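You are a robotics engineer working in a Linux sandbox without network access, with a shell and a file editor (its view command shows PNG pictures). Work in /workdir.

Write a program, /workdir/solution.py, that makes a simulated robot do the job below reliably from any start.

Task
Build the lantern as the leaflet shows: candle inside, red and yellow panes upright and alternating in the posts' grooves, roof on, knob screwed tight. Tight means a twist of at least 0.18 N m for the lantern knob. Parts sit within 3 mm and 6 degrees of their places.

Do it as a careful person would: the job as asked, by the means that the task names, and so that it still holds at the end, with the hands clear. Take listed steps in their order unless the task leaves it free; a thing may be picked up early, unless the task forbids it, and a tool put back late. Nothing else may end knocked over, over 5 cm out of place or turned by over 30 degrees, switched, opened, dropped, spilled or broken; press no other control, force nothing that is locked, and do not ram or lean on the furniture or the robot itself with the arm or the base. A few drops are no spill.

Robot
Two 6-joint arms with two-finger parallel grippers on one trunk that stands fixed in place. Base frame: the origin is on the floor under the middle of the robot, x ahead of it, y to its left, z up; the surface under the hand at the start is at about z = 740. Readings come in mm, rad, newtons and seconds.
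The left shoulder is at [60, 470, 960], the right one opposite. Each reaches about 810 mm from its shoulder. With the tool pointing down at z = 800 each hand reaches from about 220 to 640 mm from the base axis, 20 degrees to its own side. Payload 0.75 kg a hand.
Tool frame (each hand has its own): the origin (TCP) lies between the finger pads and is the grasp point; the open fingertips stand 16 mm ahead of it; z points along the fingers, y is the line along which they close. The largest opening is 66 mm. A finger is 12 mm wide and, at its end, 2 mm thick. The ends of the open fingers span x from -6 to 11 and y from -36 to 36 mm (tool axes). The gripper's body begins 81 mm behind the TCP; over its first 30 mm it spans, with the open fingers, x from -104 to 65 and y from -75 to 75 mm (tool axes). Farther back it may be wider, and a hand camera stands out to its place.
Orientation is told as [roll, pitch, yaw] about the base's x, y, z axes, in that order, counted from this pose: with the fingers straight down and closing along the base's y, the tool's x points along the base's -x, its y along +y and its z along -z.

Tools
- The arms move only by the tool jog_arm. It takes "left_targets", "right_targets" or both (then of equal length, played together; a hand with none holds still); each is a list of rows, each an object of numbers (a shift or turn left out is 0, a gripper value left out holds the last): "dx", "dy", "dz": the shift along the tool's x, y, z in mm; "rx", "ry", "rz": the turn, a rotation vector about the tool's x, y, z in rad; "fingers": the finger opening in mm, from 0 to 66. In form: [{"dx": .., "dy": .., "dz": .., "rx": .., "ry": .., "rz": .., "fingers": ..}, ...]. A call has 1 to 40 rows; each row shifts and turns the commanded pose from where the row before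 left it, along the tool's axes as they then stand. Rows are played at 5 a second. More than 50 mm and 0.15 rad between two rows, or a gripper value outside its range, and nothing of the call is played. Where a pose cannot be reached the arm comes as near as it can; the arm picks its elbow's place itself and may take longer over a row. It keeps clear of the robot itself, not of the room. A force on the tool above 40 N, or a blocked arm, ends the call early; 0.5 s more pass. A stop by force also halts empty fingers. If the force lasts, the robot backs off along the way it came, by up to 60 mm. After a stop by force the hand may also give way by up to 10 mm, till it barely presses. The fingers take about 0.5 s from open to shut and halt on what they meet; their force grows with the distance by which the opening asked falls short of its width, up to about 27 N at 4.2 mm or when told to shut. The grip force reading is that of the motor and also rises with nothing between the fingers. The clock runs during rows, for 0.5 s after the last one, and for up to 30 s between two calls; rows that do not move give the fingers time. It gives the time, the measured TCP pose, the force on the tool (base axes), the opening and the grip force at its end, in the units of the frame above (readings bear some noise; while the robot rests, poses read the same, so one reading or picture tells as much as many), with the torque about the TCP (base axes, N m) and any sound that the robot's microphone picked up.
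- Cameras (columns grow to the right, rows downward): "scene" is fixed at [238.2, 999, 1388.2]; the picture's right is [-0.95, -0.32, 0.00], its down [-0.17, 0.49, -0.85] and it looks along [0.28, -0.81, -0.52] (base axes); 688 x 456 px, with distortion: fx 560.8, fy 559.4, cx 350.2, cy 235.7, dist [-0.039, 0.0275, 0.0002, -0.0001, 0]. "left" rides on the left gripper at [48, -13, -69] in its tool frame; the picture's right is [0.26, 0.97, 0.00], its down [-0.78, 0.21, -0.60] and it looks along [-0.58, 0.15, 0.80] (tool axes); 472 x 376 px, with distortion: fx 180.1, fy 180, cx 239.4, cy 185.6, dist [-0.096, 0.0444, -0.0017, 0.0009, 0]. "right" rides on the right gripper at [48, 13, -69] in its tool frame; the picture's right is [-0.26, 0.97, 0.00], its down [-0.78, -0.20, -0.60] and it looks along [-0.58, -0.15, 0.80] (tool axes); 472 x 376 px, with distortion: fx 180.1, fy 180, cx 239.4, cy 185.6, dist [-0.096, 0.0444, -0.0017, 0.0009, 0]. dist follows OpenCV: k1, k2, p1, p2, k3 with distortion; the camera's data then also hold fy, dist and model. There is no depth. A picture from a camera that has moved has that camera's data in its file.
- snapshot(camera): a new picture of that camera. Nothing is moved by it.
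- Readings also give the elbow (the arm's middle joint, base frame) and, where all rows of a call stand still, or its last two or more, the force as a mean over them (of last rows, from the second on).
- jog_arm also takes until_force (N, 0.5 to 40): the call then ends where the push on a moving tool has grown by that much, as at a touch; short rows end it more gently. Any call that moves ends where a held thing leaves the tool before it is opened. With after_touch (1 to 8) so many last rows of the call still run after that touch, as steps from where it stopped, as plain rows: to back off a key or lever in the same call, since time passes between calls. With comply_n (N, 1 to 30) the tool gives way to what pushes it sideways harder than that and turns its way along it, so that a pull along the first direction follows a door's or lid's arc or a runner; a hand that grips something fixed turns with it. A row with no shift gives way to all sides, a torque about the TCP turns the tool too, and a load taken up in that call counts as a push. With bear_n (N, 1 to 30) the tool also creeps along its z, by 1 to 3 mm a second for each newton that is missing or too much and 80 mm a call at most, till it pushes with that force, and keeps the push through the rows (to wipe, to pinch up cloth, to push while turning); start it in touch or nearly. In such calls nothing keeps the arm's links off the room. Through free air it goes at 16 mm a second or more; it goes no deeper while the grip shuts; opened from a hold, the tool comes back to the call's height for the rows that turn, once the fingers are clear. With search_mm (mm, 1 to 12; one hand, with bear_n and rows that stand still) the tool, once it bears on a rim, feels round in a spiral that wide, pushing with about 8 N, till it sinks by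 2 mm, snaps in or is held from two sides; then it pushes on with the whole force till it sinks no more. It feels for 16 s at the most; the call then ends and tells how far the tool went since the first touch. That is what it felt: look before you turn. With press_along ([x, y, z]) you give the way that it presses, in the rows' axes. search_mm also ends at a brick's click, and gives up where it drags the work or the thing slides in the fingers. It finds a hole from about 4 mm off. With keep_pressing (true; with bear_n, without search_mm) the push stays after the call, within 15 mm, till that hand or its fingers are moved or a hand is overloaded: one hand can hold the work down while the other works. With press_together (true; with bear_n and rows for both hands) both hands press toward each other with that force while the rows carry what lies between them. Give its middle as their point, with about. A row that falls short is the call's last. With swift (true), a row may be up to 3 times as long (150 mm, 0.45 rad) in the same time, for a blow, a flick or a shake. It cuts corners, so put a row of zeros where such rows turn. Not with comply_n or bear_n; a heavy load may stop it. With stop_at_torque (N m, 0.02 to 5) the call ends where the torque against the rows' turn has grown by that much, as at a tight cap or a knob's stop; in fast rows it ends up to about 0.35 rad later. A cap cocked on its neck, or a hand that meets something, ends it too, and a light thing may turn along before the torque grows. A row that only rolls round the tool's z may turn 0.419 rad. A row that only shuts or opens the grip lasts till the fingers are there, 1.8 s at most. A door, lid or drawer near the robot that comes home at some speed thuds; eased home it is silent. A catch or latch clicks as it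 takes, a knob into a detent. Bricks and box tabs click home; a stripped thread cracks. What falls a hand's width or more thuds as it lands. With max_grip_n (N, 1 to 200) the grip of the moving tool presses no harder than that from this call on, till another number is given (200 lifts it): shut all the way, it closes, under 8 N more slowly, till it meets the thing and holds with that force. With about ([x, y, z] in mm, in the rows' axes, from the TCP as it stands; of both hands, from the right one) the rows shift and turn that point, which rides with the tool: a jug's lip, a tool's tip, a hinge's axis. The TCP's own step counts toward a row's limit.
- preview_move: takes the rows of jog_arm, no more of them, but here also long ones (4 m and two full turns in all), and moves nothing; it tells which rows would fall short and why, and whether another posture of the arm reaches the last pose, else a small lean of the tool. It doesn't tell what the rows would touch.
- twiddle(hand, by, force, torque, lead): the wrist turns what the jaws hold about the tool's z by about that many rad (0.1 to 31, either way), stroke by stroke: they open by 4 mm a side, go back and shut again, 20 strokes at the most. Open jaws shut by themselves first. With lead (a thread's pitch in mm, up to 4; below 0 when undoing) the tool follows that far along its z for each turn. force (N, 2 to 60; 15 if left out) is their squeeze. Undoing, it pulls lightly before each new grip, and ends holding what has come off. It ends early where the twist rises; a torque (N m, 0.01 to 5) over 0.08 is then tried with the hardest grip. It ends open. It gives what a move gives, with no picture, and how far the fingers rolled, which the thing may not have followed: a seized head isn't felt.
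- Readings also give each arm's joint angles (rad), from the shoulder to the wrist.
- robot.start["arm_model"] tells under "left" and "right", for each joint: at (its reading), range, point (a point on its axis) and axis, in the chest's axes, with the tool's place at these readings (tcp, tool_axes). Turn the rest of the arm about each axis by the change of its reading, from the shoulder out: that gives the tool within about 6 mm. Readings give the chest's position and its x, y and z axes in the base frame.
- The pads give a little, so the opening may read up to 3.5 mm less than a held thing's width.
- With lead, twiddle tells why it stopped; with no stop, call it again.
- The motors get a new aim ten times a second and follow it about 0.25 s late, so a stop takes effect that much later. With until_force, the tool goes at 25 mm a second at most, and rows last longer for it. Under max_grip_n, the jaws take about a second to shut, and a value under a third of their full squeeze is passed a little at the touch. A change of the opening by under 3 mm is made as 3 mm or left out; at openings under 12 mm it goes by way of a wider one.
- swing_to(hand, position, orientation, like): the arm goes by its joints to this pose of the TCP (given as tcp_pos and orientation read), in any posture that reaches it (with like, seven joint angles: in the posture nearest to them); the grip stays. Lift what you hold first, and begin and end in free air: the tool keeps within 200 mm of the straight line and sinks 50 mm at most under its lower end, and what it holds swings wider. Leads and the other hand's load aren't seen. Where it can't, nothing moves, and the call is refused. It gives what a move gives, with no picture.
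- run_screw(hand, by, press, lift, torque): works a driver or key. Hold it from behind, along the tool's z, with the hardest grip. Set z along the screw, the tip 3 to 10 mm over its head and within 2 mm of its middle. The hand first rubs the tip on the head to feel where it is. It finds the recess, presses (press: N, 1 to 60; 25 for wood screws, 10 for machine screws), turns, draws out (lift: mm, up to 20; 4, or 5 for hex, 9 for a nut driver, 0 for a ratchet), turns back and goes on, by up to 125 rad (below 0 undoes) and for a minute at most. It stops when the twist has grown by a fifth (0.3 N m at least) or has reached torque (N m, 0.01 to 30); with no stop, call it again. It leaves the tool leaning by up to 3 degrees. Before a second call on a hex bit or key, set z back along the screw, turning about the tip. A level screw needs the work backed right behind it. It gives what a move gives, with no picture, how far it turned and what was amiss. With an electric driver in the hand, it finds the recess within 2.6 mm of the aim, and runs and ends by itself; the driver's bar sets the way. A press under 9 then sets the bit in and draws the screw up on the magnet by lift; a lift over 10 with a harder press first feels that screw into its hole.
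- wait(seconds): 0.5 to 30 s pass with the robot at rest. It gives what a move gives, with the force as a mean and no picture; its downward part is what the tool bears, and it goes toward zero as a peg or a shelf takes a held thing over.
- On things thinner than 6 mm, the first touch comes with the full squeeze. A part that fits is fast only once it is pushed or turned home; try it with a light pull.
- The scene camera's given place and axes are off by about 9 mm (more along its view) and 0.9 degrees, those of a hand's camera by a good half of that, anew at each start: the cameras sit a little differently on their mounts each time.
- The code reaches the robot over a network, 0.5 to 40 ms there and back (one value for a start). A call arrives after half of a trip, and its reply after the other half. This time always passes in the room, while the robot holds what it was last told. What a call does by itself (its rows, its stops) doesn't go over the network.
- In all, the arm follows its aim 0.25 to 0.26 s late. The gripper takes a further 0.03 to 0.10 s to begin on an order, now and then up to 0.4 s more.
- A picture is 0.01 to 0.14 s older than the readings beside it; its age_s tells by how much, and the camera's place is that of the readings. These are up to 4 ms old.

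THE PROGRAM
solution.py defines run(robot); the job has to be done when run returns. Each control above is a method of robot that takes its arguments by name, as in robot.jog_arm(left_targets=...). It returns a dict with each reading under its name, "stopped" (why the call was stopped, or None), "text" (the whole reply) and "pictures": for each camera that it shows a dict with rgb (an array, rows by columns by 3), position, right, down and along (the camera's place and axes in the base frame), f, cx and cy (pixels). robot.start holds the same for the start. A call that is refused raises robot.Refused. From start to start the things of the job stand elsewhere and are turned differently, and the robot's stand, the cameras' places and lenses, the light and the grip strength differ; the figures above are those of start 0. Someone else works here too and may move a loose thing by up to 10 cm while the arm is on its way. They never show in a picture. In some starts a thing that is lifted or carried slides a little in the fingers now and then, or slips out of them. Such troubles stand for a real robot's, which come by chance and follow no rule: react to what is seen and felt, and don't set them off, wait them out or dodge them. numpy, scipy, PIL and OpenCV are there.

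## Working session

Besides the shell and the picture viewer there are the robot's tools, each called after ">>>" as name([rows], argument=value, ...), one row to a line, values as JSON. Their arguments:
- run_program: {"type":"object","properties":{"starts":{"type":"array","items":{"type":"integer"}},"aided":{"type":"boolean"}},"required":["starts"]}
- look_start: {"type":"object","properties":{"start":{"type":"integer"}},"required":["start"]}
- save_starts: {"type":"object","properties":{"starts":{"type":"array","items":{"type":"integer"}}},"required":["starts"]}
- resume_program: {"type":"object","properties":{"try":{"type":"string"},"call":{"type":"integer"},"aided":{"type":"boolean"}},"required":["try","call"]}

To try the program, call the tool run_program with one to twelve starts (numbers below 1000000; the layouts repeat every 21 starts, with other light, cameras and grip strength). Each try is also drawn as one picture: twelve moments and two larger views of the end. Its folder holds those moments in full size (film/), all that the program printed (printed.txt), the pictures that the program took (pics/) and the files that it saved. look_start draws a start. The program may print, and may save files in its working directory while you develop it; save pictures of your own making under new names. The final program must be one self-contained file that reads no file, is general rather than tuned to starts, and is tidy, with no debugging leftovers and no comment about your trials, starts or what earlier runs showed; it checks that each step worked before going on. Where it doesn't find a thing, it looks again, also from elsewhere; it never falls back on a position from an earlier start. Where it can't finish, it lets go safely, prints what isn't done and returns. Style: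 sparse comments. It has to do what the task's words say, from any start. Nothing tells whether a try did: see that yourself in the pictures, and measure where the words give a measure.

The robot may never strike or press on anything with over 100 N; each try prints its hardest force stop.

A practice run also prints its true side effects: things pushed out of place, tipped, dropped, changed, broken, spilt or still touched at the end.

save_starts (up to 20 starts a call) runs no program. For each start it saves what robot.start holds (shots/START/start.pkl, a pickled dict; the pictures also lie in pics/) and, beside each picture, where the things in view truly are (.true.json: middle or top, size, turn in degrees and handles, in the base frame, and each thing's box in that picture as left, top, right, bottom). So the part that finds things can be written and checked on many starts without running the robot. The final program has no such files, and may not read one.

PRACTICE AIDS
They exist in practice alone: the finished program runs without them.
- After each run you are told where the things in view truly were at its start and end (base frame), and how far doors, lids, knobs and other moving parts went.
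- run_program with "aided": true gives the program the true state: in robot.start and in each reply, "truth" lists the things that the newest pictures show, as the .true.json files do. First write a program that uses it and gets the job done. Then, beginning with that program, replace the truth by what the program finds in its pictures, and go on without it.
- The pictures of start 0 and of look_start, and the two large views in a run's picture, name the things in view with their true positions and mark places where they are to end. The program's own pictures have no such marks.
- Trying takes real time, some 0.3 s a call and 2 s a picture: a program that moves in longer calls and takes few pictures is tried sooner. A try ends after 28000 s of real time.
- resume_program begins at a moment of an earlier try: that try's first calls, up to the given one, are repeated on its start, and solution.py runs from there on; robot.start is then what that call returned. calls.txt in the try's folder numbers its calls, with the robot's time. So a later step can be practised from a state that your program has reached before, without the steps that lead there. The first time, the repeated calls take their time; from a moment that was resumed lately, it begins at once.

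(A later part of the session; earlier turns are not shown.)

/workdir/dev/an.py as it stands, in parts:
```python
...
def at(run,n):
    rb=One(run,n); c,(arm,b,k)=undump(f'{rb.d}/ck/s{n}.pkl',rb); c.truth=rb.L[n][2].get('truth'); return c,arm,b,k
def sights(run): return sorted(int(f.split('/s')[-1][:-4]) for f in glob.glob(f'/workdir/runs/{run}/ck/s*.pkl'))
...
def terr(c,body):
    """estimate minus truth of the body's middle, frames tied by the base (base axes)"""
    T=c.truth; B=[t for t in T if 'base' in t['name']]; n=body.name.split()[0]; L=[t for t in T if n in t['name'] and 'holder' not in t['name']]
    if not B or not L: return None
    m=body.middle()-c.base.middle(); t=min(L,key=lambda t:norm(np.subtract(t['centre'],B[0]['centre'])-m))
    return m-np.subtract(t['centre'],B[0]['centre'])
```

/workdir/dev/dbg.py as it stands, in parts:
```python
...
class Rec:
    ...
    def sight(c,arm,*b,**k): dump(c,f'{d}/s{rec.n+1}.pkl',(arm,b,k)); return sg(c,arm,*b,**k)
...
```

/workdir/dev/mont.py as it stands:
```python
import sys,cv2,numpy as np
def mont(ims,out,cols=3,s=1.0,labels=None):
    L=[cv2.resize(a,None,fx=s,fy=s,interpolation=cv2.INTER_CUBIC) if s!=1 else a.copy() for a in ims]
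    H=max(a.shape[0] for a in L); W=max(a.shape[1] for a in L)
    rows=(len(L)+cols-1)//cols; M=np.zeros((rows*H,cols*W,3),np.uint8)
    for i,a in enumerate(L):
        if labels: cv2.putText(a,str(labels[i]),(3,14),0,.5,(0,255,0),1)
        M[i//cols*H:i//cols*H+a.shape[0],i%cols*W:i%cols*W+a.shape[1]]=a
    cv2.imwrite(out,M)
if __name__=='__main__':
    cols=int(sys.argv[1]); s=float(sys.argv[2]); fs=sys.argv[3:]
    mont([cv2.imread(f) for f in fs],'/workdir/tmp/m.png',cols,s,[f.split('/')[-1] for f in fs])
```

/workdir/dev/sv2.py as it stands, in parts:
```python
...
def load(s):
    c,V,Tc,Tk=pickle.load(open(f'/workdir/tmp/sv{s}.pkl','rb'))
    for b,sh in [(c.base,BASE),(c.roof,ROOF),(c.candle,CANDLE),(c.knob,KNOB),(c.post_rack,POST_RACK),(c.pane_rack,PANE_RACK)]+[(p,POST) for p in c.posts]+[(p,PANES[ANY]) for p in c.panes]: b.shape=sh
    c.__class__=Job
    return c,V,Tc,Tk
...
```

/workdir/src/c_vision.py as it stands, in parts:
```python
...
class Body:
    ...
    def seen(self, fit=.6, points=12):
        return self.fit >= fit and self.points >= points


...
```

```bash
cd /workdir && cat src/i_job.py dev/dbg.py dev/an.py dev/rp.py dev/probe.py dev/build.py dev/mock.py
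```

```text
# ---------------------------------------------------------------- the job

ROOF_SEAT = 132.0
KNOB_SEAT = ROOF_SEAT + ROOF_HEIGHT
THREAD = 5.5
TIGHT, TIGHTENING = .18, .27


def post_seat(k):
    return turn(rz(k * SIXTH)) @ tf((POST_RING, 0, DECK))


def pane_seat(k):
    return turn(rz((k + .5) * SIXTH)) @ tf((POST_RING * np.cos(SIXTH / 2), 0, DECK), rz(np.pi / 2))


PANE_TOOLS = np.array([[[[lift(h) @ pane_seat(k) @ flip @ hold.pose for h in (0, POST_TOP + 25)]
                         for hold in PANE_TOP_HOLDS] for flip in turns(2)] for k in range(6)])


class Job(Hands):
    site, knob_checked, tight = None, False, False

    def reach(self, arm, xy):
        return norm(np.asarray(xy)[..., :2] - arm.shoulder[:2])

    def shift(self, plan):
        if plan is None:
            raise Trouble('a part is out of reach')
        self.set_down(self.fetch(plan), plan.target, plan.body is self.base)

    def fit(self, plan, entry):
        if plan is None:
            raise Trouble('a part is out of reach')
        seat = inv(self.base.pose()) @ plan.target
        self.insert(self.fetch(plan), seat, entry)

    # Where things go on the table

    def site_cost(self, T):
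        """How hard the left arm finds the work on a base that stands at T."""
        cost = strain(self.left.solve(T @ PANE_TOOLS.reshape(-1, 4, 4))).reshape(PANE_TOOLS.shape[:4]).max(3)
        cost = (cost + [hold.cost for hold in PANE_TOP_HOLDS]).min((1, 2))
        return cost.max() + cost.mean()

    def sites(self):
        """Free places for the base within easy reach of the left arm, as (cost, pose)."""
        (x0, y0), (x1, y1) = self.span
        S = grid(np.arange(x0 + 52, x1 - 100, 10), np.arange(y0 + 100, y1 + 58, 10), circle(6) / 6)
        S = S[(self.reach(self.left, S) < 560) & (self.reach(self.left, S) > 300)]
        corners = ring(100, 6)
        rim = np.linspace(corners, np.roll(corners, 1, 0), 5, endpoint=False).reshape(-1, 2) @ [1, 1j]
        rims = (S[:, :2] @ [1, 1j])[:, None] + rim * np.exp(1j * S[:, 2:])
        small = [b for b in (self.candle, self.knob) if b.holder is None]
        room = self.floor_gaps(np.stack([rims.real, rims.imag], -1), [self.base, *small]).min(1)
        room = np.minimum(room, self.floor_gaps(S[:, :2], [self.base, *small]))
        cost = ((np.maximum(36 - room, 0) / 16) ** 2 + norm(S[:, :2] - self.base.pose()[:2, 3]) / 150
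                + np.maximum(x0 + 80 - S[:, 0], 0) / 30 + np.maximum(S[:, 1] + 60 - y1, 0) / 60
                + sum(2.5 * (norm(S[:, :2] - b.middle()[:2]) < 135) for b in small))
        sites = [(cost[k] + self.site_cost(flat(*S[k])), flat(*S[k])) for k in np.flatnonzero(room > 11)]
        return sorted((site for site in sites if site[0] < np.inf), key=first)

    def spots(self, body):
        """Free places for a thing that is in the way, better the more room they have."""
        (x0, y0), (x1, y1) = self.span
        size = 100 if body is self.base else 22
        S = grid(np.arange(x0 + size * .6 + 15, x1 - size, 30), np.arange(y0 + size, y1 - size, 30))
        room = self.floor_gaps(S, [body]) - size
        if body is not self.base:
            room = np.minimum(room, norm(S - (self.base.pose() if self.site is None else self.site)[:2, 3]) - 100 - size)
        reach = self.reach(self.left, S) if body is self.base else np.minimum(*(self.reach(a, S) for a in self.arms))
        cost = ((np.maximum((40 if body is self.base else 100) - room, 0) / 45) ** 2 + np.maximum(reach - 500, 0) / 45
                + np.maximum(380 - reach, 0) / 45 + norm(S - body.middle()[:2]) / 400)
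        chosen = []
        for k in np.argsort(cost):
            if room[k] > 20 and len(chosen) < 12 and all(norm(S[k] - xy) > 50 for _, xy in chosen):
                chosen.append((cost[k], S[k]))
        return chosen

    def set_aside(self, body, handling, onward=None, limit=np.inf):
        """A plan to move a thing to a free spot, if given one from which onward() finds a plan within the limit."""
        options = []
        for cost, xy in self.spots(body):
            targets = [flat(*xy, 0) @ handling.spins]
            if body is self.knob:
                targets += [flat(*xy, yaw) @ lying(KNOB) @ handling.spins for yaw in circle(8)]
            options += [(cost, group) for group in targets]
        best = None
        for _ in range(14):
            if not options:
                break
            targets = np.concatenate([group for _, group in options])
            plan = self.choose([body], handling, targets, costs=np.repeat([c for c, _ in options], len(handling.spins)))
            if plan is None or plan.cost + 3 > limit or onward is None:
                return best if onward else plan
            with self.supposing({body: (None, plan.target)}):
                rest = onward()
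            if rest and plan.cost + rest.cost < limit:
                best, limit = plan, plan.cost + rest.cost - 1
            options = [(c, group) for c, group in options if np.abs(group - plan.target).max((1, 2)).min() > 1e-6]
        return best

    def mount(self, body, handling, plan_for, entry):
        """Fits a thing, or first moves it to where that is easier."""
        plan = plan_for()
        detour = self.set_aside(body, handling, plan_for, plan.cost - 1 if plan else np.inf) if (
            plan is None or plan.cost > 11) else None
        if detour:
            return self.shift(detour)
        self.fit(plan, entry)

    # The steps

    def place_base(self):
        sites = self.sites()
        if not sites:
            raise Trouble('there is no room for the base within reach')
        cost, self.site = sites[0]
        print('site', self.site[:2, 3].round(), f'cost {cost:.1f} now {self.site_cost(self.base.pose()):.1f}')  #dev
        for body, handling in ((self.candle, CANDLE_HANDLING), (self.knob, KNOB_HANDLING)):
            if body.holder is None and norm(body.middle()[:2] - self.site[:2, 3]) < 135:
                return self.shift(self.set_aside(body, handling))
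        self.shift(self.choose([self.base], BASE_HANDLING, self.site @ turns(6)) or self.set_aside(self.base, BASE_HANDLING))

    def candle_plan(self):
        return self.choose([self.candle], CANDLE_HANDLING, self.base.pose() @ lift(DECK) @ turns(48), ROD_TOP - DECK)

    def mount_candle(self):
        self.mount(self.candle, CANDLE_HANDLING, self.candle_plan, ROD_TOP - DECK)

    def loose(self, parts):
        """The parts that are still to be mounted; only the one in hand, if there is one."""
        return [p for p in parts if p.holder in self.arms] or [p for p in parts if p.holder is not self.base]

    def free_seats(self, parts, seat):
        taken = [p.seat[:3, 3] for p in parts if p.holder is self.base]
        return [k for k in range(6) if all(norm(seat(k)[:3, 3] - p) > 20 for p in taken)]

    def mount_post(self):
        far = max(self.free_seats(self.posts, post_seat),
                  key=lambda k: self.reach(self.left, (self.base.pose() @ post_seat(k))[:3, 3]))
        plan = self.choose(self.loose(self.posts), POST_HANDLING, [self.base.pose() @ post_seat(far)], TENON)
        self.fit(plan, TENON)

    def pane_plan(self, shape, parity):
        seats = [self.base.pose() @ pane_seat(k) @ flip for k in self.free_seats(self.panes, pane_seat)
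                 if k % 2 == parity for flip in turns(2)]
        return self.choose([p for p in self.loose(self.panes) if p.shape is shape], PANE_HANDLING, seats, POST_TOP)

    def mount_pane(self):
        self.fit(cheapest([self.pane_plan(PANES[RED], 0), self.pane_plan(PANES[YELLOW], 1)]), POST_TOP)

    def mount_roof(self):
        seats = self.base.pose() @ lift(ROOF_SEAT) @ turns(6)
        self.fit(self.choose([self.roof], ROOF_HANDLING, seats, 66), ROD_TOP - ROOF_SEAT - 6)

    def knob_plan(self):
        return self.choose([self.knob], KNOB_HANDLING, self.base.pose() @ lift(KNOB_SEAT + THREAD) @ turns(12), 10)

    def free_knob(self):
        """Moves the knob now if the lantern would stand in the way of the hand that comes for it."""
        seats = [lift(DECK), *map(post_seat, range(6)), *map(pane_seat, range(6)), lift(ROOF_SEAT)]

        def later():
            with self.supposing({part: (self.base, seat) for part, seat
                                 in zip([self.candle, *self.posts, *self.panes, self.roof], seats)}):
                return self.knob_plan()

        detour = None if later() else self.set_aside(self.knob, KNOB_HANDLING, later)
        if detour:
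            self.shift(detour)
        self.knob_checked = True

    def mount_knob(self):
        self.mount(self.knob, KNOB_HANDLING, self.knob_plan, ROD_TOP - KNOB_SEAT - THREAD)

    def grip_knob(self, arm, roll):
        """Takes the knob on the rod anew with the wrist at a roll; returns the torque of the wrist's own friction."""
        knob, hold = self.knob, KNOB_HANDLING.holds[0]
        self.moved(arm, arm.roll(roll - .12 - arm.q[5], .41) or arm.roll(.12, .05))
        friction = arm.torque()
        knob.put(self.base, lift(knob.local()[2, 3]), [.1, .1, 1.5, .003, .003, 0])
        self.sight(arm, knob)
        G = knob.pose() @ turn(rz(yaw_of(inv(knob.pose()) @ arm.pose() @ inv(hold.pose)))) @ hold.pose
        if norm(twist(arm.pose(), G)[:3]) > 4:
            self.move(arm, G, step=9)
        arm.settle(G, PINCH, 1.2, 3, 1.2)
        arm.grip(0)
        if not hold.fits(arm.opening):
            raise Trouble('the fingers did not close on the knob')
        self.move(arm, lift(-2.5) @ arm.pose(), learn=0)
        return friction

    def tighten(self):
        hold = KNOB_HANDLING.holds[0]
        ways = taking(self.knob.pose() @ turns(24) @ hold.pose)
        options = [(cost + norm(twist(arm.pose(), ways[k, 2])) / 100, arm, ways[k, 2]) for arm in self.arms
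                   for cost, k in Space(self, arm, alone=True).ranked(ways, 40)]
        if not options:
            raise Trouble('the knob is out of reach')
        _, arm, G = min(options, key=first)
        self.park(self.other(arm))
        if norm(twist(arm.pose(), G)[:3]) > 45:
            self.go(arm, G @ lift(-35), 42)
        snug = False
        for _ in range(14):
            arm.grip(42)
            friction = self.grip_knob(arm, 0 if snug else -2.65)
            height = self.knob.local()[2, 3] - KNOB_SEAT
            print(f'   knob h={height:.1f} friction={friction} snug={snug} t={arm.reply["time"]:.0f}')  #dev
            if snug and height < 2 and self.nip_up(arm, friction):
                self.tight = True
                return self.withdraw(arm, 45)
            snug = arm.roll(2.7 - arm.q[5], .2, stop_at_torque=.12) is not None
        raise Trouble('the knob does not come tight')

    def nip_up(self, arm, friction):
        torques = []
        while len(torques) < 14 and min(torques[-2:], default=0) < TIGHTENING:
            self.moved(arm, arm.roll(.04, .02))
            torques.append(arm.torque() - friction)
        print('   torques', np.round(torques, 2))  #dev
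        return np.median(torques[-3:]) > TIGHT + .02

    def undone(self):
        groups = {'candle': [self.candle], 'posts': self.posts, 'panes': self.panes, 'roof': [self.roof], 'knob': [self.knob]}
        return [name for name, parts in groups.items() if self.loose(parts)] + ['tightening'] * (not self.tight)

    def next_step(self):
        if self.site_cost(self.base.pose()) > (3 if self.site is None else 12) and self.loose(self.posts) == self.posts:
            return self.place_base
        if not self.knob_checked:
            return self.free_knob
        return {'candle': self.mount_candle, 'posts': self.mount_post, 'panes': self.mount_pane, 'roof': self.mount_roof,
                'knob': self.mount_knob, 'tightening': self.tighten}[self.undone()[0]]

    def recover(self):
        """Frees the empty hands, and finds what has slipped from them or been moved."""
        reply = self.robot.wait(seconds=1)
        for arm in self.arms:
            arm.read(reply)
            body = self.held(arm)
            if body and not body.grasp.hold.fits(arm.opening):
                body.put(None, tf((*body.middle()[:2], TABLE_Z)))
                body.missing = True
            elif body:
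                body.missing = False
        for arm in self.arms:
            if self.held(arm) is None and Route(Space(self, arm), arm.opening, ()).room(arm.q) < 8:
                self.withdraw(arm, 45)
        for body in self.bodies:
            if body.missing:
                self.find(body)

    def build(self):
        failures, sound = 0, True
        while self.undone():
            try:
                if not sound:
                    self.recover()
                self.plan, sound = None, True
                self.next_step()()
            except (Trouble, self.robot.Refused) as trouble:
                tb(self, trouble)  #dev
                failures, sound = failures + 1, False
                if failures > 10:
                    raise
                for grasp in self.plan.grasps if self.plan else ():
                    self.mishaps[grasp.arm, grasp.hold] += 1.5


def run(robot):
    job = Job(robot)
    try:
        job.survey()
        job.build()
    except (Trouble, robot.Refused) as trouble:
        print(f'Not done: {", ".join(job.undone())}; {trouble}.')
    for arm in job.arms:
        with suppress(Trouble, robot.Refused):
            job.park(arm)
import pickle, time, os
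import lantern as LN
from lantern import *
np.set_printoptions(precision=2,suppress=True,linewidth=200)
def draw(view,s=2,tint=True):
    im=cv2.resize(view.rgb[...,::-1],None,fx=s,fy=s,interpolation=cv2.INTER_CUBIC)
    if tint:
        m=cv2.resize((~view.free).astype('uint8'),None,fx=s,fy=s); im[cv2.morphologyEx(m,cv2.MORPH_GRADIENT,np.ones((2,2)))>0]=(255,120,0)
    for b,E in getattr(view,'outlines',{}).items():
        uv=getattr(E,'final',E.uv); miss=np.abs(((uv-E.found)*E.normal).sum(1))
        for u,w,m in zip(uv,E.weight,miss):
            x,y=np.round((u+.5)*s-.5).astype(int); im[max(y,0):y+(2 if s>2 else 1),max(x,0):x+(2 if s>2 else 1)]=(0,255,0) if w>0 and m<1 else (255,0,255)
    return im
class Rec:
    """records all calls"""
    def __init__(s,robot): s.robot=robot; s.log=[('start',{},robot.start)]; s.start=robot.start; s.Refused=robot.Refused; s.truth=robot.start.get('truth'); s.n=0
    def __getattr__(s,n):
        def f(**k):
            r=getattr(s.robot,n)(**k); s.n+=1; s.log.append((n,k,{**r,'pictures':{c:{x:y for x,y in p.items() if x!='rgb'} for c,p in (r.get('pictures') or {}).items()}}))
            if r.get('truth'): s.truth=r['truth']
            if r.get('stopped'): print('   STOP',s.n,n,r['stopped'][:150])
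            elif 'out of reach' in r.get('text',''): print('   REACH',s.n,r['text'].splitlines()[-1][:150])
            return r
        return f
    def save(s): pickle.dump(s.log,open('log.pkl','wb'))
    def true(s,name): return [(t['centre'],t['yaw'],t['tilt']) for t in s.truth if name in t['name']]
def hook(rec,quiet=False):
    os.makedirs('ov',exist_ok=True); ab=LN.absorb
    def absorb(belief,view,camera,bodies,backdrop):
        bodies=list(bodies); ab(belief,view,camera,bodies,backdrop)
        for b,E in view.outlines.items(): E.final=view.project(apply(b.pose(),E.X))
        if not bodies or 'finger' in bodies[0].name: return
        cv2.imwrite(f'ov/{rec.n:04d}_{camera.name}.jpg',draw(view,3),[1,88])
        if not quiet: print(f'  [{rec.n} {camera.name}]',' '.join(f"{b.name.replace(' ','')}:{b.fit:.2f}/{b.points}" for b in bodies if b.points))
    LN.absorb=absorb
def from_truth(c,T,s=10):
    def one(n): return [t for t in T if n in t['name']]
    sg=[s,s,0,0,0,s/100]
    for b,n in ((c.base,'base'),(c.roof,'roof'),(c.candle,'candle')):
        t=one(n)[0]; b.put(None,flat(*t['centre'][:2],np.radians(t['yaw'])),sg if n!='candle' else [s,s,0,0,0,0])
    t=one('knob')[0]; c.knob.put(None,flat(*t['centre'][:2],np.radians(t['yaw']),754)@turn(ry(np.pi/2))@lift(-20),[0,s,s,.2,0,0])
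    ts=one('post'); c.post_rack.put(None,flat(*np.mean([t['centre'][:2] for t in ts],0),np.radians(ts[0]['yaw'])),sg)
    for k,p in enumerate(c.posts): p.put(c.post_rack,tf((25*(1-2*(k//3)),55*(k%3-1),22.)),[.2,.2,0,.005,.005,.02])
    ts=one('pane'); c.pane_rack.put(None,flat(*np.mean([t['centre'][:2] for t in ts],0),np.radians(ts[0]['yaw']))@tf((0,2.8,0)),sg)
    for k,p in enumerate(c.panes): p.put(c.pane_rack,tf((93*(k%3-1),32*(2*(k//3)-1),8.),rx(.052)),[.4,.3,0,.01,.002,.005])
    for k,p in enumerate(c.panes): p.shape=PANES[RED if k%2 else YELLOW]
    X=np.vstack([apply(b.pose(),b.shape.corners) for b in c.bodies])[:,:2]; c.span=np.array([X.min(0),X.max(0)])
def _named():
    D={n:getattr(LN,n) for n in ('BASE','ROOF','CANDLE','KNOB','POST_RACK','PANE_RACK','POST')}
    D.update({f'pane{k}':v for k,v in enumerate(PANES.values())}); D.update({f'tip{k}':v for k,v in FINGERTIPS.items()})
    for n in dir(LN):
        if n.endswith('_HANDLING'): D.update({f'{n}{k}':h for k,h in enumerate(getattr(LN,n).holds)})
    return D
def dump(c,path,extra=None):
    ids={id(v):k for k,v in _named().items()}; ids[id(c.robot)]='robot'
    class P(pickle.Pickler):
        def persistent_id(s,o): return 'rgb' if isinstance(o,np.ndarray) and o.ndim==3 and o.shape[0]>300 else ids.get(id(o))
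    with open(path,'wb') as f: P(f).dump((c,extra))
def undump(path,robot=None):
    D=_named(); D['robot']=robot; D['rgb']=None
    class U(pickle.Unpickler):
        def persistent_load(s,k): return D[k]
    return U(open(path,'rb')).load()
def dumps(rec,d='ck'):
    os.makedirs(d,exist_ok=True); sg=Job.sight; ns=Job.next_step; rc=Job.recover
    def sight(c,arm,*b,**k): dump(c,f'{d}/s{rec.n+1}.pkl',(arm,b,k)); return sg(c,arm,*b,**k)
    def next_step(c): dump(c,f'{d}/c{rec.n}.pkl'); f=ns(c); print(f'STEP {f.__name__} call {rec.n}'); return f
    def recover(c): dump(c,f'{d}/r{rec.n}.pkl'); return rc(c)
    Job.sight=sight; Job.next_step=next_step; Job.recover=recover
def st(a,tag='',goal=None):
    r=a.reply; T=a.pose(); n=a.name
    e='' if goal is None else (inv(goal)@T)[:3,3].round(1)
    if tag=='shut': print(f"   {tag} n={a.robot.n} t={r['time']:.0f} err={e} w={a.opening}")
def tb(c,e):
    import traceback
    print('  TROUBLE',getattr(c.robot,'n',''),e,'@'+'/'.join(f.name for f in traceback.extract_tb(e.__traceback__)[1:]))
def sp(c,body,seat,tag):
    tip=(0,0,-TENON*(body in c.posts))
    D=inv(c.base.pose()@seat)@body.pose(); a=body.holder; r=a.reply
    x=f" inhand={(c.belief[body.name]*[1,1,1,57,57,57]).round(1)} fit={body.fit:.2f}/{body.points}"
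    if tag=='inspected': return print('   insp'+x)
    print(f"   {tag:8s} t={r['time']:.0f} tip={(apply(D,tip)-tip).round(1)} rot={(rv(D[:3,:3])*57.3).round(1)} Fz={r[a.name+'_wrist_force'][2]}"+(x if tag[:4]=='over' and not body.name.startswith(('post','pane')) else ''))
LN.st=st; LN.sp=sp; LN.tb=tb
def near(rec,c,body):
    n=body.name.split()[0]; m=body.middle(); L=sorted(rec.true(n),key=lambda t:norm(t[0]-m)); print('   TRUE',body.name,L[:1],'est',m.round(1),round(np.degrees(yaw_of(body.pose()))))
def calibrate(c):
    big=[c.base,c.roof,c.post_rack,c.pane_rack]
    for a,R in ((c.left,c.post_rack),(c.right,c.pane_rack)):
        p=R.pose()[:3,3]; d=p[:2]-a.shoulder[:2]; h=np.arctan2(d[1],d[0]); p=np.r_[a.shoulder[:2]+unit(d)*min(norm(d),430),1020]
        for i,(dh,t) in enumerate(((0,0),(-1.3*a.side,0),(-2.2*a.side,-.5),(1.2*a.side,-.3))):
            c.go(a,leaning(p,h+dh,t),40); c.look(a,big if i<2 else None,fingers=True)
        park(c,a)
def park(c,a): c.park(a)
from rp import *
from dbg import *
from mont import mont
class One:
    Refused=Exception
    def __init__(s,run,n): s.d,s.L=logs(run); s.n=n
    def snapshot(s,camera):
        n=s.n+(s.L[s.n][1]['camera']!=camera); return {'pictures':{camera:picture(s.d,s.L,n)}}
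from functools import lru_cache
logs=lru_cache(8)(load_log)
def at(run,n):
    rb=One(run,n); c,(arm,b,k)=undump(f'{rb.d}/ck/s{n}.pkl',rb); c.truth=rb.L[n][2].get('truth'); return c,arm,b,k
def sights(run): return sorted(int(f.split('/s')[-1][:-4]) for f in glob.glob(f'/workdir/runs/{run}/ck/s*.pkl'))
def crop(view,X,size=300,k=None,outl=True,gain=1.0,bodies=None):
    uv=view.project(X); m=(uv.min(0)+uv.max(0))/2; k=k or size/(np.ptp(uv,axis=0).max()+16)
    M=np.array([[k,0,size/2-k*m[0]],[0,k,size/2-k*m[1]]]); im=cv2.warpAffine(view.rgb[...,::-1],M,(size,size),flags=cv2.INTER_CUBIC)
    if gain!=1: im=(255*(im/255.)**(1/gain)).astype('uint8')
    mk=cv2.warpAffine((~view.free).astype('uint8'),M,(size,size)); im[cv2.morphologyEx(mk,cv2.MORPH_GRADIENT,np.ones((2,2)))>0]=(255,120,0)
    for b,E in view.outlines.items() if outl else ():
        if bodies and b not in bodies: continue
        U=view.project(apply(b.pose(),E.X)); miss=np.abs(E.misses(view,b.pose()))
        for u,w,e in zip(U,E.weight,miss):
            x,y=np.round(M@[*u,1]).astype(int)
            if 0<x<size and 0<y<size: im[y-1:y+1,x-1:x+1]=(0,255,0) if w>0 and e<1 else (255,0,255)
    return im
def terr(c,body):
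    """estimate minus truth of the body's middle, frames tied by the base (base axes)"""
    T=c.truth; B=[t for t in T if 'base' in t['name']]; n=body.name.split()[0]; L=[t for t in T if n in t['name'] and 'holder' not in t['name']]
    if not B or not L: return None
    m=body.middle()-c.base.middle(); t=min(L,key=lambda t:norm(np.subtract(t['centre'],B[0]['centre'])-m))
    return m-np.subtract(t['centre'],B[0]['centre'])
"""replay a logged run with its own lantern.py and dump (cell, view) before each sight -> tmp/rp/RUN/N.pkl"""
import os; os.environ['OMP_NUM_THREADS']=os.environ['OPENBLAS_NUM_THREADS']='1'
import sys,pickle,glob,io,contextlib,numpy as np,cv2
def load_log(run):
    d=f'/workdir/runs/{run}'; L=pickle.load(open(d+'/log.pkl','rb'))
    return d,L
def picture(d,L,n):
    name,k,r=L[n]; cam=k['camera']; fs=[f for f in sorted(glob.glob(f'{d}/pics/*_{cam}.png'),key=lambda f:int(os.path.basename(f).split('_')[0]))]
    idx=[i for i,x in enumerate(L) if x[0]=='snapshot' and x[1]['camera']==cam]
    f=fs[len(fs)-len(idx)+idx.index(n)]
    return {**r['pictures'][cam],'rgb':cv2.imread(f)[...,::-1].copy()}
class Replay:
    class Refused(Exception): pass
    def __init__(s,run): s.d,s.L=load_log(run); s.start=s.L[0][2]; s.n=0
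    def __getattr__(s,n):
        def f(**k):
            s.n+=1
            if s.n>=len(s.L) or s.L[s.n][0]!=n: raise SystemExit(f'diverged at {s.n}')
            r=s.L[s.n][2]
            return {**r,'pictures':{k['camera']:picture(s.d,s.L,s.n)}} if n=='snapshot' else r
        return f
if __name__=='__main__':
    sys.path.insert(0,'/workdir/runs/'+sys.argv[1]); from dbg import *
    rb=Replay(sys.argv[1]); dumps(rb,rb.d+'/ck')
    with contextlib.redirect_stdout(io.StringIO()): LN.run(rb)
import os; os.environ['OMP_NUM_THREADS']=os.environ['OPENBLAS_NUM_THREADS']='1'
import sys,shutil; sys.path.insert(0,'/workdir/dev')
from dbg import *
def run(robot):
    shutil.copy('/workdir/dev/lantern.py','lantern.py')
    rec=Rec(robot); hook(rec,True); dumps(rec); out=sys.stdout; sys.stdout=open('out.txt','w',buffering=1); t0=time.process_time()
    try: LN.run(rec)
    finally:
        rec.save(); print(f'END n={rec.n} t={rec.log[-1][2].get("time")} cpu={time.process_time()-t0:.0f}'); sys.stdout=out
        print(''.join(l[:110].rstrip()+'\n' for l in [l for l in open('out.txt') if l.startswith(('  TROUBLE','Not done','END'))][-4:]))
import glob,re,sys
def build(final=False):
    s='\n\n'.join(open(f).read() for f in sorted(glob.glob('/workdir/src/*.py')))
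    if final: s=''.join(l for l in s.splitlines(True) if not l.rstrip().endswith('#dev'))
    return s
if __name__=='__main__':
    open('/workdir/dev/lantern.py','w').write(build())
    if 'final' in sys.argv: open('/workdir/solution.py','w').write(build(True))
import os; os.environ['OMP_NUM_THREADS']=os.environ['OPENBLAS_NUM_THREADS']='1'
from dbg import *; import lay,sys,io,contextlib,traceback
class Fake:
    Refused=Exception
    def __init__(s,st): s.start=st
rows=[0]
def follow(a,path,fingers=None,**k):
    a.q=np.array(path[-1]); rows[0]+=len(path)+3
    if fingers is not None: a.opening=fingers
def grip(a,o): a.opening=o if o else a.want; rows[0]+=6
Arm.follow=follow; Arm.grip=grip; Arm.settle=lambda *a,**k:True
LN.st=LN.sp=lambda *a:None
tk=Job.take
def take(c,b,p,*a,**k): p.arm.want=p.hold.width; return tk(c,b,p,*a,**k)
Job.take=take; Job.look=Job.sight=lambda *a,**k:None
def roll(a,x,step,**k): a.q=a.q+[0,0,0,0,0,x]; return 'torque' if k else None
Arm.roll=roll; Arm.torque=lambda a:.3+a.q[5]*9; ni=Job.nip_up
Job.nip_up=lambda c,a,f:ni(c,a,f)
gk=Job.grip_knob
def grip_knob(c,a,r): a.want=28; c.knob.put(c.base,lift(KNOB_SEAT)); return gk(c,a,r)
Job.grip_knob=grip_knob
def one(s,jit=0):
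    c=Job(Fake(pickle.load(open(f'/workdir/shots/{s}/start.pkl','rb')))); from_truth(c,lay.things(s)); rows[0]=0
    for a in c.arms: a.q=a.joints_for(leaning((330,a.side*520,1050),0,0))
    out=io.StringIO(); t0=time.time(); res='ok'
    with contextlib.redirect_stdout(out):
        try:
            for n in range(30):
                if not c.undone(): break
                step=c.next_step()
                step()
            else: res='LOOP'
        except Trouble as e: res=f'FAIL {step.__name__} {e} @'+'/'.join(f'{f.name}' for f in traceback.extract_tb(e.__traceback__)[2:]).replace('take/take','take')
    L=out.getvalue().splitlines()
    def short(l):
        w=l.replace('[',' ').replace(']',' ').split()
        if w[0]!='fetch': return l if w[0]=='site' else ''
        n=w[1]; cost,ch=w[-5:-3]
        if (n=='post' and float(cost)<3) or (n=='pane' and float(cost)<7) or (n=='roof' and float(cost)<2): return ''
        return f"{n}:{cost}/{ch}"+(f"@{w[-3]}{w[-2]}" if float(w[-1])<760 and n!='base' else '')
    print(s,res,f'cpu{time.time()-t0:.0f} move{rows[0]/5:.0f}s |',' '.join(filter(None,map(short,L))),flush=True)
if __name__=='__main__':
    from multiprocessing import Pool
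    S=[int(a) for a in sys.argv[1:]] or range(20)
    with Pool(2) as p: p.map(one,S,1)
```

```bash
cd /workdir && cut -c1-170 runs/025_start0/out.txt | head -40; echo ----; cut -c1-150 runs/025_start1/out.txt | sed -n '10,120p'
```

```text
    counts [10, 5, 6, np.int64(10)]
    spot knob 0.90@[ 558. -129.] 0.71@[ 558. -128.] 0.54@[ 575. -116.]
    spot knob 0.81@[ 557. -129.] 0.76@[ 558. -129.] 0.71@[ 569. -120.]
    spot candle 0.79@[652. -88.] 0.79@[652. -88.] 0.32@[525. 851.]
    spot candle 0.77@[651. -87.] 0.76@[651. -87.]
    redness [0.32 0.71 0.28 0.44 0.3  0.6 ]
site [446. 174.] cost 3.3 now inf
fetch base 0.6 l-30 [446. 174. 740.]
   shut n=43 t=126 err=[ 0.6  1.1 -0.1] w=5.8
   STOP 45 jog_arm stopped in row 8 (left hand): the force on the tool passed its limit at 40 N (the readings are from after the stop); the commanded pose is now the mea
  TROUBLE 45 the left arm was stopped: stopped in row 8 (left hand): the force on the tool passed its limit at 40 N (the readings are from after the stop); the commanded 
site [446. 174.] cost 3.0 now inf
END n=46 t=132.6 cpu=33
----
    sight ['base'] 1.0 [0.55]
    sight ['base'] 5 [0.54]
fetch candle 1.0 l-48 [453. 195. 769.]
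   shut n=57 t=162 err=[ 1.2  0.4 -0.2] w=30.7
   over (0, 0) t=177 tip=[  1.8  -2.6 176.1] rot=[-0.3 -0.2  0.3] Fz=2.6 inhand=[-1.  -1.4 -0.4 -1.5 -0.2 -0.9] fit=0.81/95
   over (0, 0) t=179 tip=[  0.7  -0.7 178.5] rot=[-0.  -0.1  0.4] Fz=1.9 inhand=[-1.1 -1.6 -0.5 -1.7 -0.2 -1. ] fit=0.81/95
   tried    t=181 tip=[  0.4  -1.6 165.3] rot=[-0.5  0.1  0.2] Fz=2.2
   tried    t=183 tip=[  0.2  -1.6 160.7] rot=[-0.7  0.   0.1] Fz=3.5
   home     t=188 tip=[ 0.4 -1.2  2. ] rot=[-0.5  0.4  0.5] Fz=10.7
   seated candle [-0.5  0.9 -0.3] 0.78/128
fetch post 2 0.4 l0 [507. 149. 769.]
   shut n=78 t=207 err=[ 0.2 -0.2 -0.4] w=17.0
    sight ['post 2'] 1.0 [0.97 0.67]
   insp inhand=[-0.5 -0.2  2.8  1.1  0.3  0.3] fit=0.67/62
   over (0, 0) t=223 tip=[-0.  -0.5 20. ] rot=[-0.2  0.2 -0.1] Fz=-0.1
   tried    t=225 tip=[0.5 0.3 7.3] rot=[-0.1 -0.2  0.1] Fz=2.6
   tried    t=227 tip=[ 0.8 -0.2  3.2] rot=[ 0.  -0.2 -0. ] Fz=5.1
   home     t=228 tip=[ 1.7 -0.   2.4] rot=[ 0.1 -0.5 -0. ] Fz=13.0
   seated post 2 [-0.7 -0.  -0.2] 0.96/34
fetch post 3 0.3 l0 [520. 220. 769.]
   shut n=103 t=248 err=[-0.7  1.2  1.3] w=17.0
    sight ['post 3'] 1.0 [0.97 0.59]
   insp inhand=[-0.9 -0.8  1.6 -1.1  0.6  0.2] fit=0.59/59
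   over (0, 0) t=262 tip=[-1.1  0.7 19.9] rot=[0.1 0.1 0.2] Fz=3.3
   tried    t=264 tip=[-1.5 -0.2  8.2] rot=[ 0.1  0.3 -0.1] Fz=2.9
   tried    t=266 tip=[-1.7  0.1  2. ] rot=[ 0.   0.3 -0.1] Fz=3.2
   home     t=267 tip=[-1.  -0.7  1.2] rot=[-0.1  0.2 -0.1] Fz=12.6
   seated post 3 [ 0.6 -0.1 -0. ] 0.94/47
fetch post 1 0.2 l0 [441. 126. 769.]
   shut n=122 t=280 err=[-0.8 -0.8  1.3] w=17.0
    sight ['post 1'] 1.0 [0.93 0.73]
   insp inhand=[-1.   0.2  1.   0.2  0.8 -0.8] fit=0.73/64
   over (0, 0) t=299 tip=[ 0.3  1.3 20.1] rot=[-0.1 -0.   0.4] Fz=2.6
   over (0, 0) t=301 tip=[-0.6 -1.5 18.5] rot=[-0.3 -0.2 -0.1] Fz=3.1
   over (0, 0) t=304 tip=[ 0.4 -0.8 18.8] rot=[-0.2 -0.3 -0. ] Fz=1.6
   tried    t=306 tip=[ 1.1 -0.   8.4] rot=[-0.1 -0.4  0.1] Fz=2.5
   tried    t=307 tip=[ 1.  -0.7  2.3] rot=[-0.2 -0.2  0.1] Fz=1.8
   home     t=308 tip=[2.  1.3 0.8] rot=[ 0.2 -0.4  0.1] Fz=10.5
   seated post 1 [-0.4 -0.3 -1.1] 1.00/30
fetch post 0 0.3 l0 [468. 265. 769.]
   shut n=146 t=327 err=[0.7 1.3 0.9] w=17.0
    sight ['post 0'] 1.0 [0.96 0.68]
   insp inhand=[-1.4 -0.1  1.9 -0.7  0.8  0.4] fit=0.68/60
   over (0, 0) t=345 tip=[-1.1 -0.4 19.3] rot=[-0.2  0.  -0.2] Fz=0.9
   tried    t=347 tip=[-0.5 -0.6  8.8] rot=[-0.4  0.  -0.2] Fz=2.7
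   tried    t=349 tip=[-1.1 -0.7  3.1] rot=[-0.2  0.3 -0.2] Fz=2.9
   home     t=350 tip=[-1.6 -2.9  2.4] rot=[-0.6  0.4 -0.2] Fz=12.0
   seated post 0 [ 0.4 -0.4 -0. ] 0.90/49
fetch post 5 0.3 l0 [385. 171. 769.]
   shut n=166 t=364 err=[-0.4 -0.8  0.7] w=17.0
    sight ['post 5'] 1.0 [1.   0.91]
   insp inhand=[-1.1  0.6 -0.5  0.2  0.5  0.5] fit=0.91/61
   over (0, 0) t=374 tip=[-1.5  1.3 22.4] rot=[0.2 0.1 0. ] Fz=3.6
   over (0, 0) t=377 tip=[ 0.1 -1.5 19.9] rot=[-0.2  0.1  0. ] Fz=3.8
   over (0, 0) t=379 tip=[-0.7 -0.7 20.7] rot=[-0.2  0.1 -0.2] Fz=2.7
   tried    t=381 tip=[-0.7 -1.   8. ] rot=[-0.1  0.1  0. ] Fz=3.1
   tried    t=383 tip=[-0.7 -1.1  1.8] rot=[-0.2  0.1 -0. ] Fz=2.3
   home     t=384 tip=[-1.4 -0.6 -0.5] rot=[-0.1  0.2 -0. ] Fz=9.4
   seated post 5 [-1.8 -0.4 -1.5] 0.92/27
fetch post 4 0.4 l0 [398. 240. 769.]
   shut n=190 t=399 err=[0.5 0.1 0.7] w=17.0
    sight ['post 4'] 1.0 [1.  0.8]
   insp inhand=[-0.8  0.2 -0.1 -0.   0.6 -0.4] fit=0.80/54
   over (0, 0) t=415 tip=[-0.9 -0.9 21.1] rot=[-0.3  0.1 -0.2] Fz=3.1
   tried    t=417 tip=[-0.4 -0.2  7.4] rot=[-0.1  0.2 -0.1] Fz=3.8
   tried    t=418 tip=[-1.  -0.2  1.6] rot=[-0.2  0.4  0. ] Fz=2.5
   home     t=419 tip=[-0.9 -0.3  0.5] rot=[-0.1  0.4 -0.3] Fz=8.2
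   seated post 4 [-1.8 -0.4 -1.4] 0.95/28
fetch pane 0 1.8 l22 [515. 182. 769.]
   shut n=210 t=436 err=[1.4 0.  1.2] w=1.8
    sight ['pane 0'] 1.0 [1. 1.]
   insp inhand=[-0.1  0.   2.   0.1  0.   0.2] fit=1.00/74
   over (0, 0) t=450 tip=[ -1.1  -1.6 117.2] rot=[-0.2  0.1 -0.1] Fz=1.0
   over (0, 0) t=452 tip=[ -1.3  -0.3 118. ] rot=[-0.2  0.2  0.1] Fz=1.9
   over (0, 0) t=455 tip=[ -0.2  -2.  118.4] rot=[-0.4  0.2  0.3] Fz=3.0
   tried    t=457 tip=[  0.6   0.1 106.7] rot=[ 0.1 -0.  -0. ] Fz=0.9
   tried    t=458 tip=[ 0.5  0.6 98.2] rot=[ 0.2 -0.   0.3] Fz=1.7
   home     t=462 tip=[-0.1 -3.1  3.2] rot=[-0.5  0.2  0.1] Fz=11.9
   home     t=463 tip=[-1.2 -4.6  3.4] rot=[-0.8  0.6  0.2] Fz=12.3
  TROUBLE 226 the pane 0 sticks @mount_pane/fit/insert/push_home
fetch pane 0 0.9 l22 [515. 182. 769.]
    sight ['pane 0'] 1.0 [1. 1.]
   insp inhand=[ 1.5  0.1  3.   0.1 -0.9  0.3] fit=1.00/75
   over (0, 0) t=476 tip=[ -0.5   1.1 114.3] rot=[ 0.2  0.  -0.1] Fz=1.4
   tried    t=477 tip=[ -0.2   1.2 105.8] rot=[ 0.1 -0.  -0. ] Fz=2.1
   tried    t=479 tip=[  0.1   0.7 100.3] rot=[-0.1 -0.   0. ] Fz=2.3
   home     t=482 tip=[-1.6 -3.   4.3] rot=[-0.5  0.5  0.3] Fz=11.1
   home     t=484 tip=[-1.8 -5.2  4.8] rot=[-1.   0.7  0.1] Fz=13.3
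  TROUBLE 238 the pane 0 sticks @mount_pane/fit/insert/push_home
fetch pane 0 0.9 l22 [515. 182. 769.]
    sight ['pane 0'] 1.0 [1. 1.]
   insp inhand=[ 3.3  0.2  3.6  0.2 -2.1  0.4] fit=1.00/78
   over (0, 0) t=496 tip=[ -0.3   1.4 117. ] rot=[ 0.2  0.2 -0.2] Fz=0.3
   over (0, 0) t=499 tip=[  0.9  -0.6 117.6] rot=[-0.2 -0.1 -0.1] Fz=1.9
   tried    t=501 tip=[  1.2   0.2 106.7] rot=[-0.2 -0.1  0. ] Fz=2.5
   tried    t=502 tip=[  1.7  -0.4 101. ] rot=[-0.3 -0.1  0.1] Fz=2.6
   home     t=506 tip=[-0.8 -3.8  4.9] rot=[-0.5  0.4  0.4] Fz=11.8
   home     t=507 tip=[-1.2 -4.9  4.7] rot=[-0.7  0.6  0.3] Fz=14.8
  TROUBLE 252 the pane 0 sticks @mount_pane/fit/insert/push_home
fetch pane 0 0.9 l22 [515. 181. 769.]
    sight ['pane 0'] 1.0 [1. 1.]
   insp inhand=[ 4.8  0.2  3.5  0.2 -3.1  0.4] fit=1.00/78
   over (0, 0) t=520 tip=[  0.9  -0.6 120.3] rot=[0.  0.  0.1] Fz=1.7
   tried    t=522 tip=[  0.3  -0.5 104. ] rot=[ 0.1 -0.   0. ] Fz=2.9
   tried    t=524 tip=[ 0.4 -1.2 99.4] rot=[-0.1 -0.   0.3] Fz=-0.2
   home     t=527 tip=[-0.7 -3.6  5.1] rot=[-0.6  0.5  0.4] Fz=13.0
   home     t=528 tip=[-1.4 -5.8  5. ] rot=[-1.1  0.9  0.4] Fz=16.0
  TROUBLE 264 the pane 0 sticks @mount_pane/fit/insert/push_home
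fetch pane 0 0.9 l22 [515. 181. 769.]
    sight ['pane 0'] 1.0 [1. 1.]
   insp inhand=[ 6.9  0.2  3.4  0.1 -4.4  0.4] fit=1.00/78
```

```bash
cd /workdir && cat > dev/tr.py <<'EOF'
"""truth changes over a run: tr.py RUN name [from to]"""
import sys,pickle,numpy as np
run,name=sys.argv[1:3]; a,b=(int(x) for x in (sys.argv[3:5] or (0,9999)))
L=pickle.load(open(f'/workdir/runs/{run}/log.pkl','rb')); last={}
for n,(c,k,r) in enumerate(L):
    for t in r.get('truth') or ():
        if name in t['name']:
            v=np.r_[t['centre'],t['yaw'],t['tilt']].astype(float); key=t['name']
            if a<=n<=b and (key not in last or np.abs(v-last[key]).max()>.9): print(n,k.get('camera',''),key,v.round(1).tolist())
            if key not in last or np.abs(v-last[key]).max()>.9: last[key]=v
EOF
python3 -c "
import pickle
L=pickle.load(open('runs/025_start1/log.pkl','rb'))
print([t['name'] for t in L[0][2]['truth']]); print(L[0][2]['truth'][0])
"; python3 dev/tr.py 025_start1 post 140 400 | head -50
```

```text
['lantern base', 'battery candle', 'lantern post', 'lantern post', 'lantern post', 'lantern post', 'lantern post', 'lantern post', 'yellow lantern pane', 'red lantern pane', 'yellow lantern pane', 'red lantern pane', 'yellow lantern pane', 'red lantern pane', 'lantern roof', 'lantern knob']
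{'name': 'lantern base', 'centre': [545.0, 167.0, 840.0], 'size': [200.0, 173.0, 200.0], 'yaw': -120.0, 'tilt': 0, 'foot_top_z': [740.0, 940.0]}
140  lantern post [338.0, 455.0, 811.0, 179.0, 0.0]
140  lantern post [440.0, 121.0, 817.0, -100.0, 0.0]
140  lantern post [508.0, 146.0, 817.0, -40.0, 0.0]
140  lantern post [521.0, 216.0, 817.0, 19.0, 0.0]
140  lantern post [387.0, 399.0, 811.0, 179.0, 0.0]
140  lantern post [386.0, 344.0, 811.0, 179.0, 0.0]
141  lantern post [338.0, 455.0, 811.0, 179.0, 0.0]
141  lantern post [440.0, 121.0, 817.0, -100.0, 0.0]
141  lantern post [508.0, 146.0, 817.0, -40.0, 0.0]
141  lantern post [521.0, 216.0, 817.0, 19.0, 0.0]
141  lantern post [387.0, 399.0, 811.0, 179.0, 0.0]
141  lantern post [386.0, 344.0, 811.0, 179.0, 0.0]
142 left lantern post [338.0, 455.0, 811.0, 179.0, 0.0]
142 left lantern post [440.0, 121.0, 817.0, -100.0, 0.0]
142 left lantern post [508.0, 146.0, 817.0, -40.0, 0.0]
142 left lantern post [521.0, 216.0, 817.0, 19.0, 0.0]
142 left lantern post [387.0, 399.0, 811.0, 179.0, 0.0]
142 left lantern post [386.0, 344.0, 811.0, 179.0, 0.0]
143  lantern post [338.0, 455.0, 811.0, 179.0, 0.0]
143  lantern post [440.0, 121.0, 817.0, -100.0, 0.0]
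143  lantern post [508.0, 146.0, 817.0, -40.0, 0.0]
143  lantern post [521.0, 216.0, 817.0, 19.0, 0.0]
143  lantern post [387.0, 399.0, 811.0, 179.0, 0.0]
143  lantern post [386.0, 344.0, 811.0, 179.0, 0.0]
144 left lantern post [338.0, 455.0, 811.0, 179.0, 0.0]
144 left lantern post [440.0, 121.0, 817.0, -100.0, 0.0]
144 left lantern post [508.0, 146.0, 817.0, -40.0, 0.0]
144 left lantern post [521.0, 216.0, 817.0, 19.0, 0.0]
144 left lantern post [387.0, 399.0, 811.0, 179.0, 0.0]
144 left lantern post [386.0, 344.0, 811.0, 179.0, 0.0]
145  lantern post [338.0, 455.0, 811.0, 179.0, 0.0]
145  lantern post [440.0, 121.0, 817.0, -100.0, 0.0]
145  lantern post [508.0, 146.0, 817.0, -40.0, 0.0]
145  lantern post [521.0, 216.0, 817.0, 19.0, 0.0]
145  lantern post [387.0, 399.0, 811.0, 179.0, 0.0]
145  lantern post [386.0, 344.0, 811.0, 179.0, 0.0]
146  lantern post [338.0, 455.0, 811.0, 179.0, 1.0]
146  lantern post [440.0, 121.0, 817.0, -100.0, 0.0]
146  lantern post [508.0, 146.0, 817.0, -40.0, 0.0]
146  lantern post [521.0, 216.0, 817.0, 19.0, 0.0]
146  lantern post [387.0, 399.0, 811.0, 179.0, 0.0]
146  lantern post [386.0, 344.0, 811.0, 179.0, 0.0]
147  lantern post [337.0, 455.0, 836.0, 179.0, 1.0]
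147  lantern post [440.0, 121.0, 817.0, -100.0, 0.0]
147  lantern post [508.0, 146.0, 817.0, -40.0, 0.0]
147  lantern post [521.0, 216.0, 817.0, 19.0, 0.0]
147  lantern post [387.0, 399.0, 811.0, 179.0, 0.0]
147  lantern post [386.0, 344.0, 811.0, 179.0, 0.0]
148  lantern post [548.0, 264.0, 917.0, 79.0, 2.0]
148  lantern post [440.0, 121.0, 817.0, -100.0, 0.0]Traceback (most recent call last):
  File "/workdir/dev/tr.py", line 9, in <module>
    if a<=n<=b and (key not in last or np.abs(v-last[key]).max()>.9): print(n,k.get('camera',''),key,v.round(1).tolist())
                                                                      ~~~~~^^^^^^^^^^^^^^^^^^^^^^^^^^^^^^^^^^^^^^^^^^^^^^
BrokenPipeError: [Errno 32] Broken pipe
```

```bash
cd /workdir && cat > dev/tr.py <<'EOF'
"""truth changes over a run: tr.py RUN name [from to]  (prints states not seen before)"""
import sys,pickle,numpy as np
run,name=sys.argv[1:3]; a,b=(int(x) for x in (sys.argv[3:5] or (0,9999)))
L=pickle.load(open(f'/workdir/runs/{run}/log.pkl','rb')); seen=[]; out=[]
for n,(c,k,r) in enumerate(L):
    new=[]
    for t in r.get('truth') or ():
        if name in t['name']:
            v=np.r_[t['centre'],t['yaw'],t['tilt']].astype(float)
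            if not any(np.abs(v-s).max()<.9 for s in seen): seen.append(v); new.append(' '.join(f'{x:.0f}' for x in v))
    if new and a<=n<=b: out.append(f"{n}:{' | '.join(new)}")
print('; '.join(out))
EOF
python3 dev/tr.py 025_start1 post 148 400;  python3 dev/tr.py 025_start1 pane 205 270; python3 dev/tr.py 025_start1 base
```

```text
148:548 264 917 79 2; 149:548 264 903 79 2; 151:548 264 902 79 2; 152:469 263 849 79 1; 154:467 263 834 79 1; 155:467 263 823 79 1; 156:467 263 818 79 1; 157:468 263 817 79 2; 158:466 263 817 79 0; 166:385 344 811 178 1; 167:386 343 837 178 1; 168:348 129 852 -160 0; 171:386 169 852 -160 0; 173:386 167 839 -160 0; 175:384 168 837 -160 0; 177:385 168 838 -160 0; 178:385 168 825 -160 0; 179:385 168 819 -160 0; 180:385 168 817 -160 0; 191:386 399 835 179 0; 192:598 281 850 141 1; 193:598 281 850 140 1; 195:399 239 850 141 1; 197:399 240 837 141 0; 198:399 239 824 140 1; 199:398 239 818 141 1; 200:398 239 817 140 1; 201:398 239 817 140 0; 222:521 217 817 19 1; 224:509 145 817 -42 1 | 522 216 817 21 1; 226:508 145 817 -43 0 | 521 216 817 22 0; 234:507 146 817 -43 0 | 520 216 817 22 0; 235:507 145 817 -43 0; 236:509 145 817 -41 1; 237:509 145 817 -41 2 | 522 215 817 21 2; 248:521 217 817 21 1; 250:509 145 817 -43 1; 251:509 145 817 -43 2 | 523 216 817 21 2; 260:521 216 817 21 0; 262:522 216 817 20 1; 263:510 144 817 -42 2 | 523 215 817 21 2; 272:508 145 817 -42 0; 274:509 144 817 -41 1 | 522 216 817 22 1; 275:509 144 817 -41 2; 286:467 263 817 79 1; 288:469 263 817 80 3 | 399 237 817 141 2; 289:466 263 817 82 0 | 398 239 817 137 0; 301:467 263 817 81 1; 303:468 262 817 80 2 | 399 237 817 140 2; 315:466 263 817 81 0 | 399 239 817 137 0; 326:467 263 817 81 0; 327:468 261 817 80 2 | 399 237 817 138 2; 328:569 345 749 75 90 | 399 239 817 139 0; 338:399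 238 817 137 1; 339:398 239 817 139 0; 349:400 238 817 139 1
210:380 -83 802 -64 2; 211:380 -83 823 -64 2 | 461 -250 802 -64 3; 212:554 226 951 -100 0; 215:515 181 949 -101 0; 217:516 182 937 -100 0; 219:515 182 938 -100 0; 221:516 182 938 -100 0; 222:515 183 927 -100 0; 223:514 183 918 -100 0; 224:516 181 824 -100 1; 225:517 181 824 -100 1; 226:517 181 943 -100 0; 228:553 184 951 -100 1; 231:515 181 947 -100 0; 233:514 181 933 -101 0; 234:514 182 925 -101 0; 235:514 182 919 -101 0; 236:516 180 824 -100 1; 237:516 180 824 -101 2; 238:517 181 942 -100 1; 240:553 183 949 -100 0; 243:514 183 949 -100 1; 245:514 182 935 -101 1; 247:516 183 936 -101 0; 248:515 183 925 -100 0; 249:515 183 919 -100 0; 251:517 180 824 -101 2; 252:517 180 942 -100 0; 254:554 225 998 -100 1; 257:515 183 951 -100 1; 259:516 183 938 -100 0; 260:515 182 922 -100 1; 261:516 182 918 -100 0; 263:517 180 824 -100 2; 264:517 180 943 -100 1; 266:554 146 948 -100 1; 269:514 181 948 -100 0
0:545 167 840 -120 0; 43:542 171 863 -121 2; 44:453 191 850 -161 2; 46:453 191 841 -160 0; 47:453 192 840 -160 0; 263:453 192 840 -161 0
```

```bash
cd /workdir && cat > dev/an6.py <<'EOF'
from an import *
import io,contextlib
for run in sys.argv[1:]:
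    for n in sights(run):
        c,arm,b,k=at(run,n)
        if not k.get('aside') or b[0] not in c.posts+c.panes: continue
        body=b[0]; e0=terr(c,body); row=f'{run[-1]} {n} {body.name} before {e0.round(1)}'
        for aside in (False,True):
            c,arm,b,k=at(run,n); body=b[0]
            with contextlib.redirect_stdout(io.StringIO()): c.sight(arm,body,aside=aside)
            row+=f' | {terr(c,body).round(1)} ih={c.belief[body.name][:3].round(1)} f={body.fit:.2f}'
        print(row)
EOF
cd dev && python3 an6.py 025_start1 025_start4 025_start3 2>&1 | cut -c1-170 | awk 'NR<=9 || NR>17' | head -40
```

```text
(no output)
```

```bash
cd /workdir && ls runs/025_start1/ck | head -30 | tr '\n' ' '; cd dev; python3 -c "
from an import *
print(sights('025_start1'))
c,arm,b,k=at('025_start1',sights('025_start1')[12]); print(b,k)
"
```

```text
[]ls: cannot access 'runs/025_start1/ck': No such file or directory
Traceback (most recent call last):
  File "<string>", line 4, in <module>
    c,arm,b,k=at('025_start1',sights('025_start1')[12]); print(b,k)
                              ~~~~~~~~~~~~~~~~~~~~^^^^
IndexError: list index out of range
```

```bash
cd /workdir && ls runs/025_start1/ && du -sh runs && df -h /workdir | tail -1 && cd dev && (for s in 1 3 0; do python3 rp.py 025_start$s; done & for s in 4 5 2; do python3 rp.py 025_start$s; done; wait) 2>&1 | tail; ls ../runs/025_start?/ck | wc -l
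```

```text
calls.txt
film
film.png
lantern.py
log.pkl
out.txt
ov
pics
printed.txt
solution.py
1.3G	runs
/dev/vda        252G  3.5G   78G   5% /
  File "/workdir/runs/025_start0/lantern.py", line 1594, in choose
    if not handling.level or self.can_carry(after[last.arm], body, last, targets[k], entry or 10):
                             ~~~~~~~~~~~~~~^^^^^^^^^^^^^^^^^^^^^^^^^^^^^^^^^^^^^^^^^^^^^^^^^^^^^^
  File "/workdir/runs/025_start0/lantern.py", line 1570, in can_carry
    return Route(space, grasp.hold.width, self.bulk(body, G), level=True).find(*ends, 25) is not None
           ~~~~~~~~~~~~~~~~~~~~~~~~~~~~~~~~~~~~~~~~~~~~~~~~~~~~~~~~~~~~~~~~~~~^^^^^^^^^^^
  File "/workdir/runs/025_start0/lantern.py", line 979, in find
    heights = [-np.inf, min(ups[0], downs[0]) + 60, *np.arange(floor, max(ups[-1], downs[-1]) + 40, 40)]
                                                     ~~~~~~~~~^^^^^^^^^^^^^^^^^^^^^^^^^^^^^^^^^^^^^^^^^
ValueError: arange: cannot compute length
549
```

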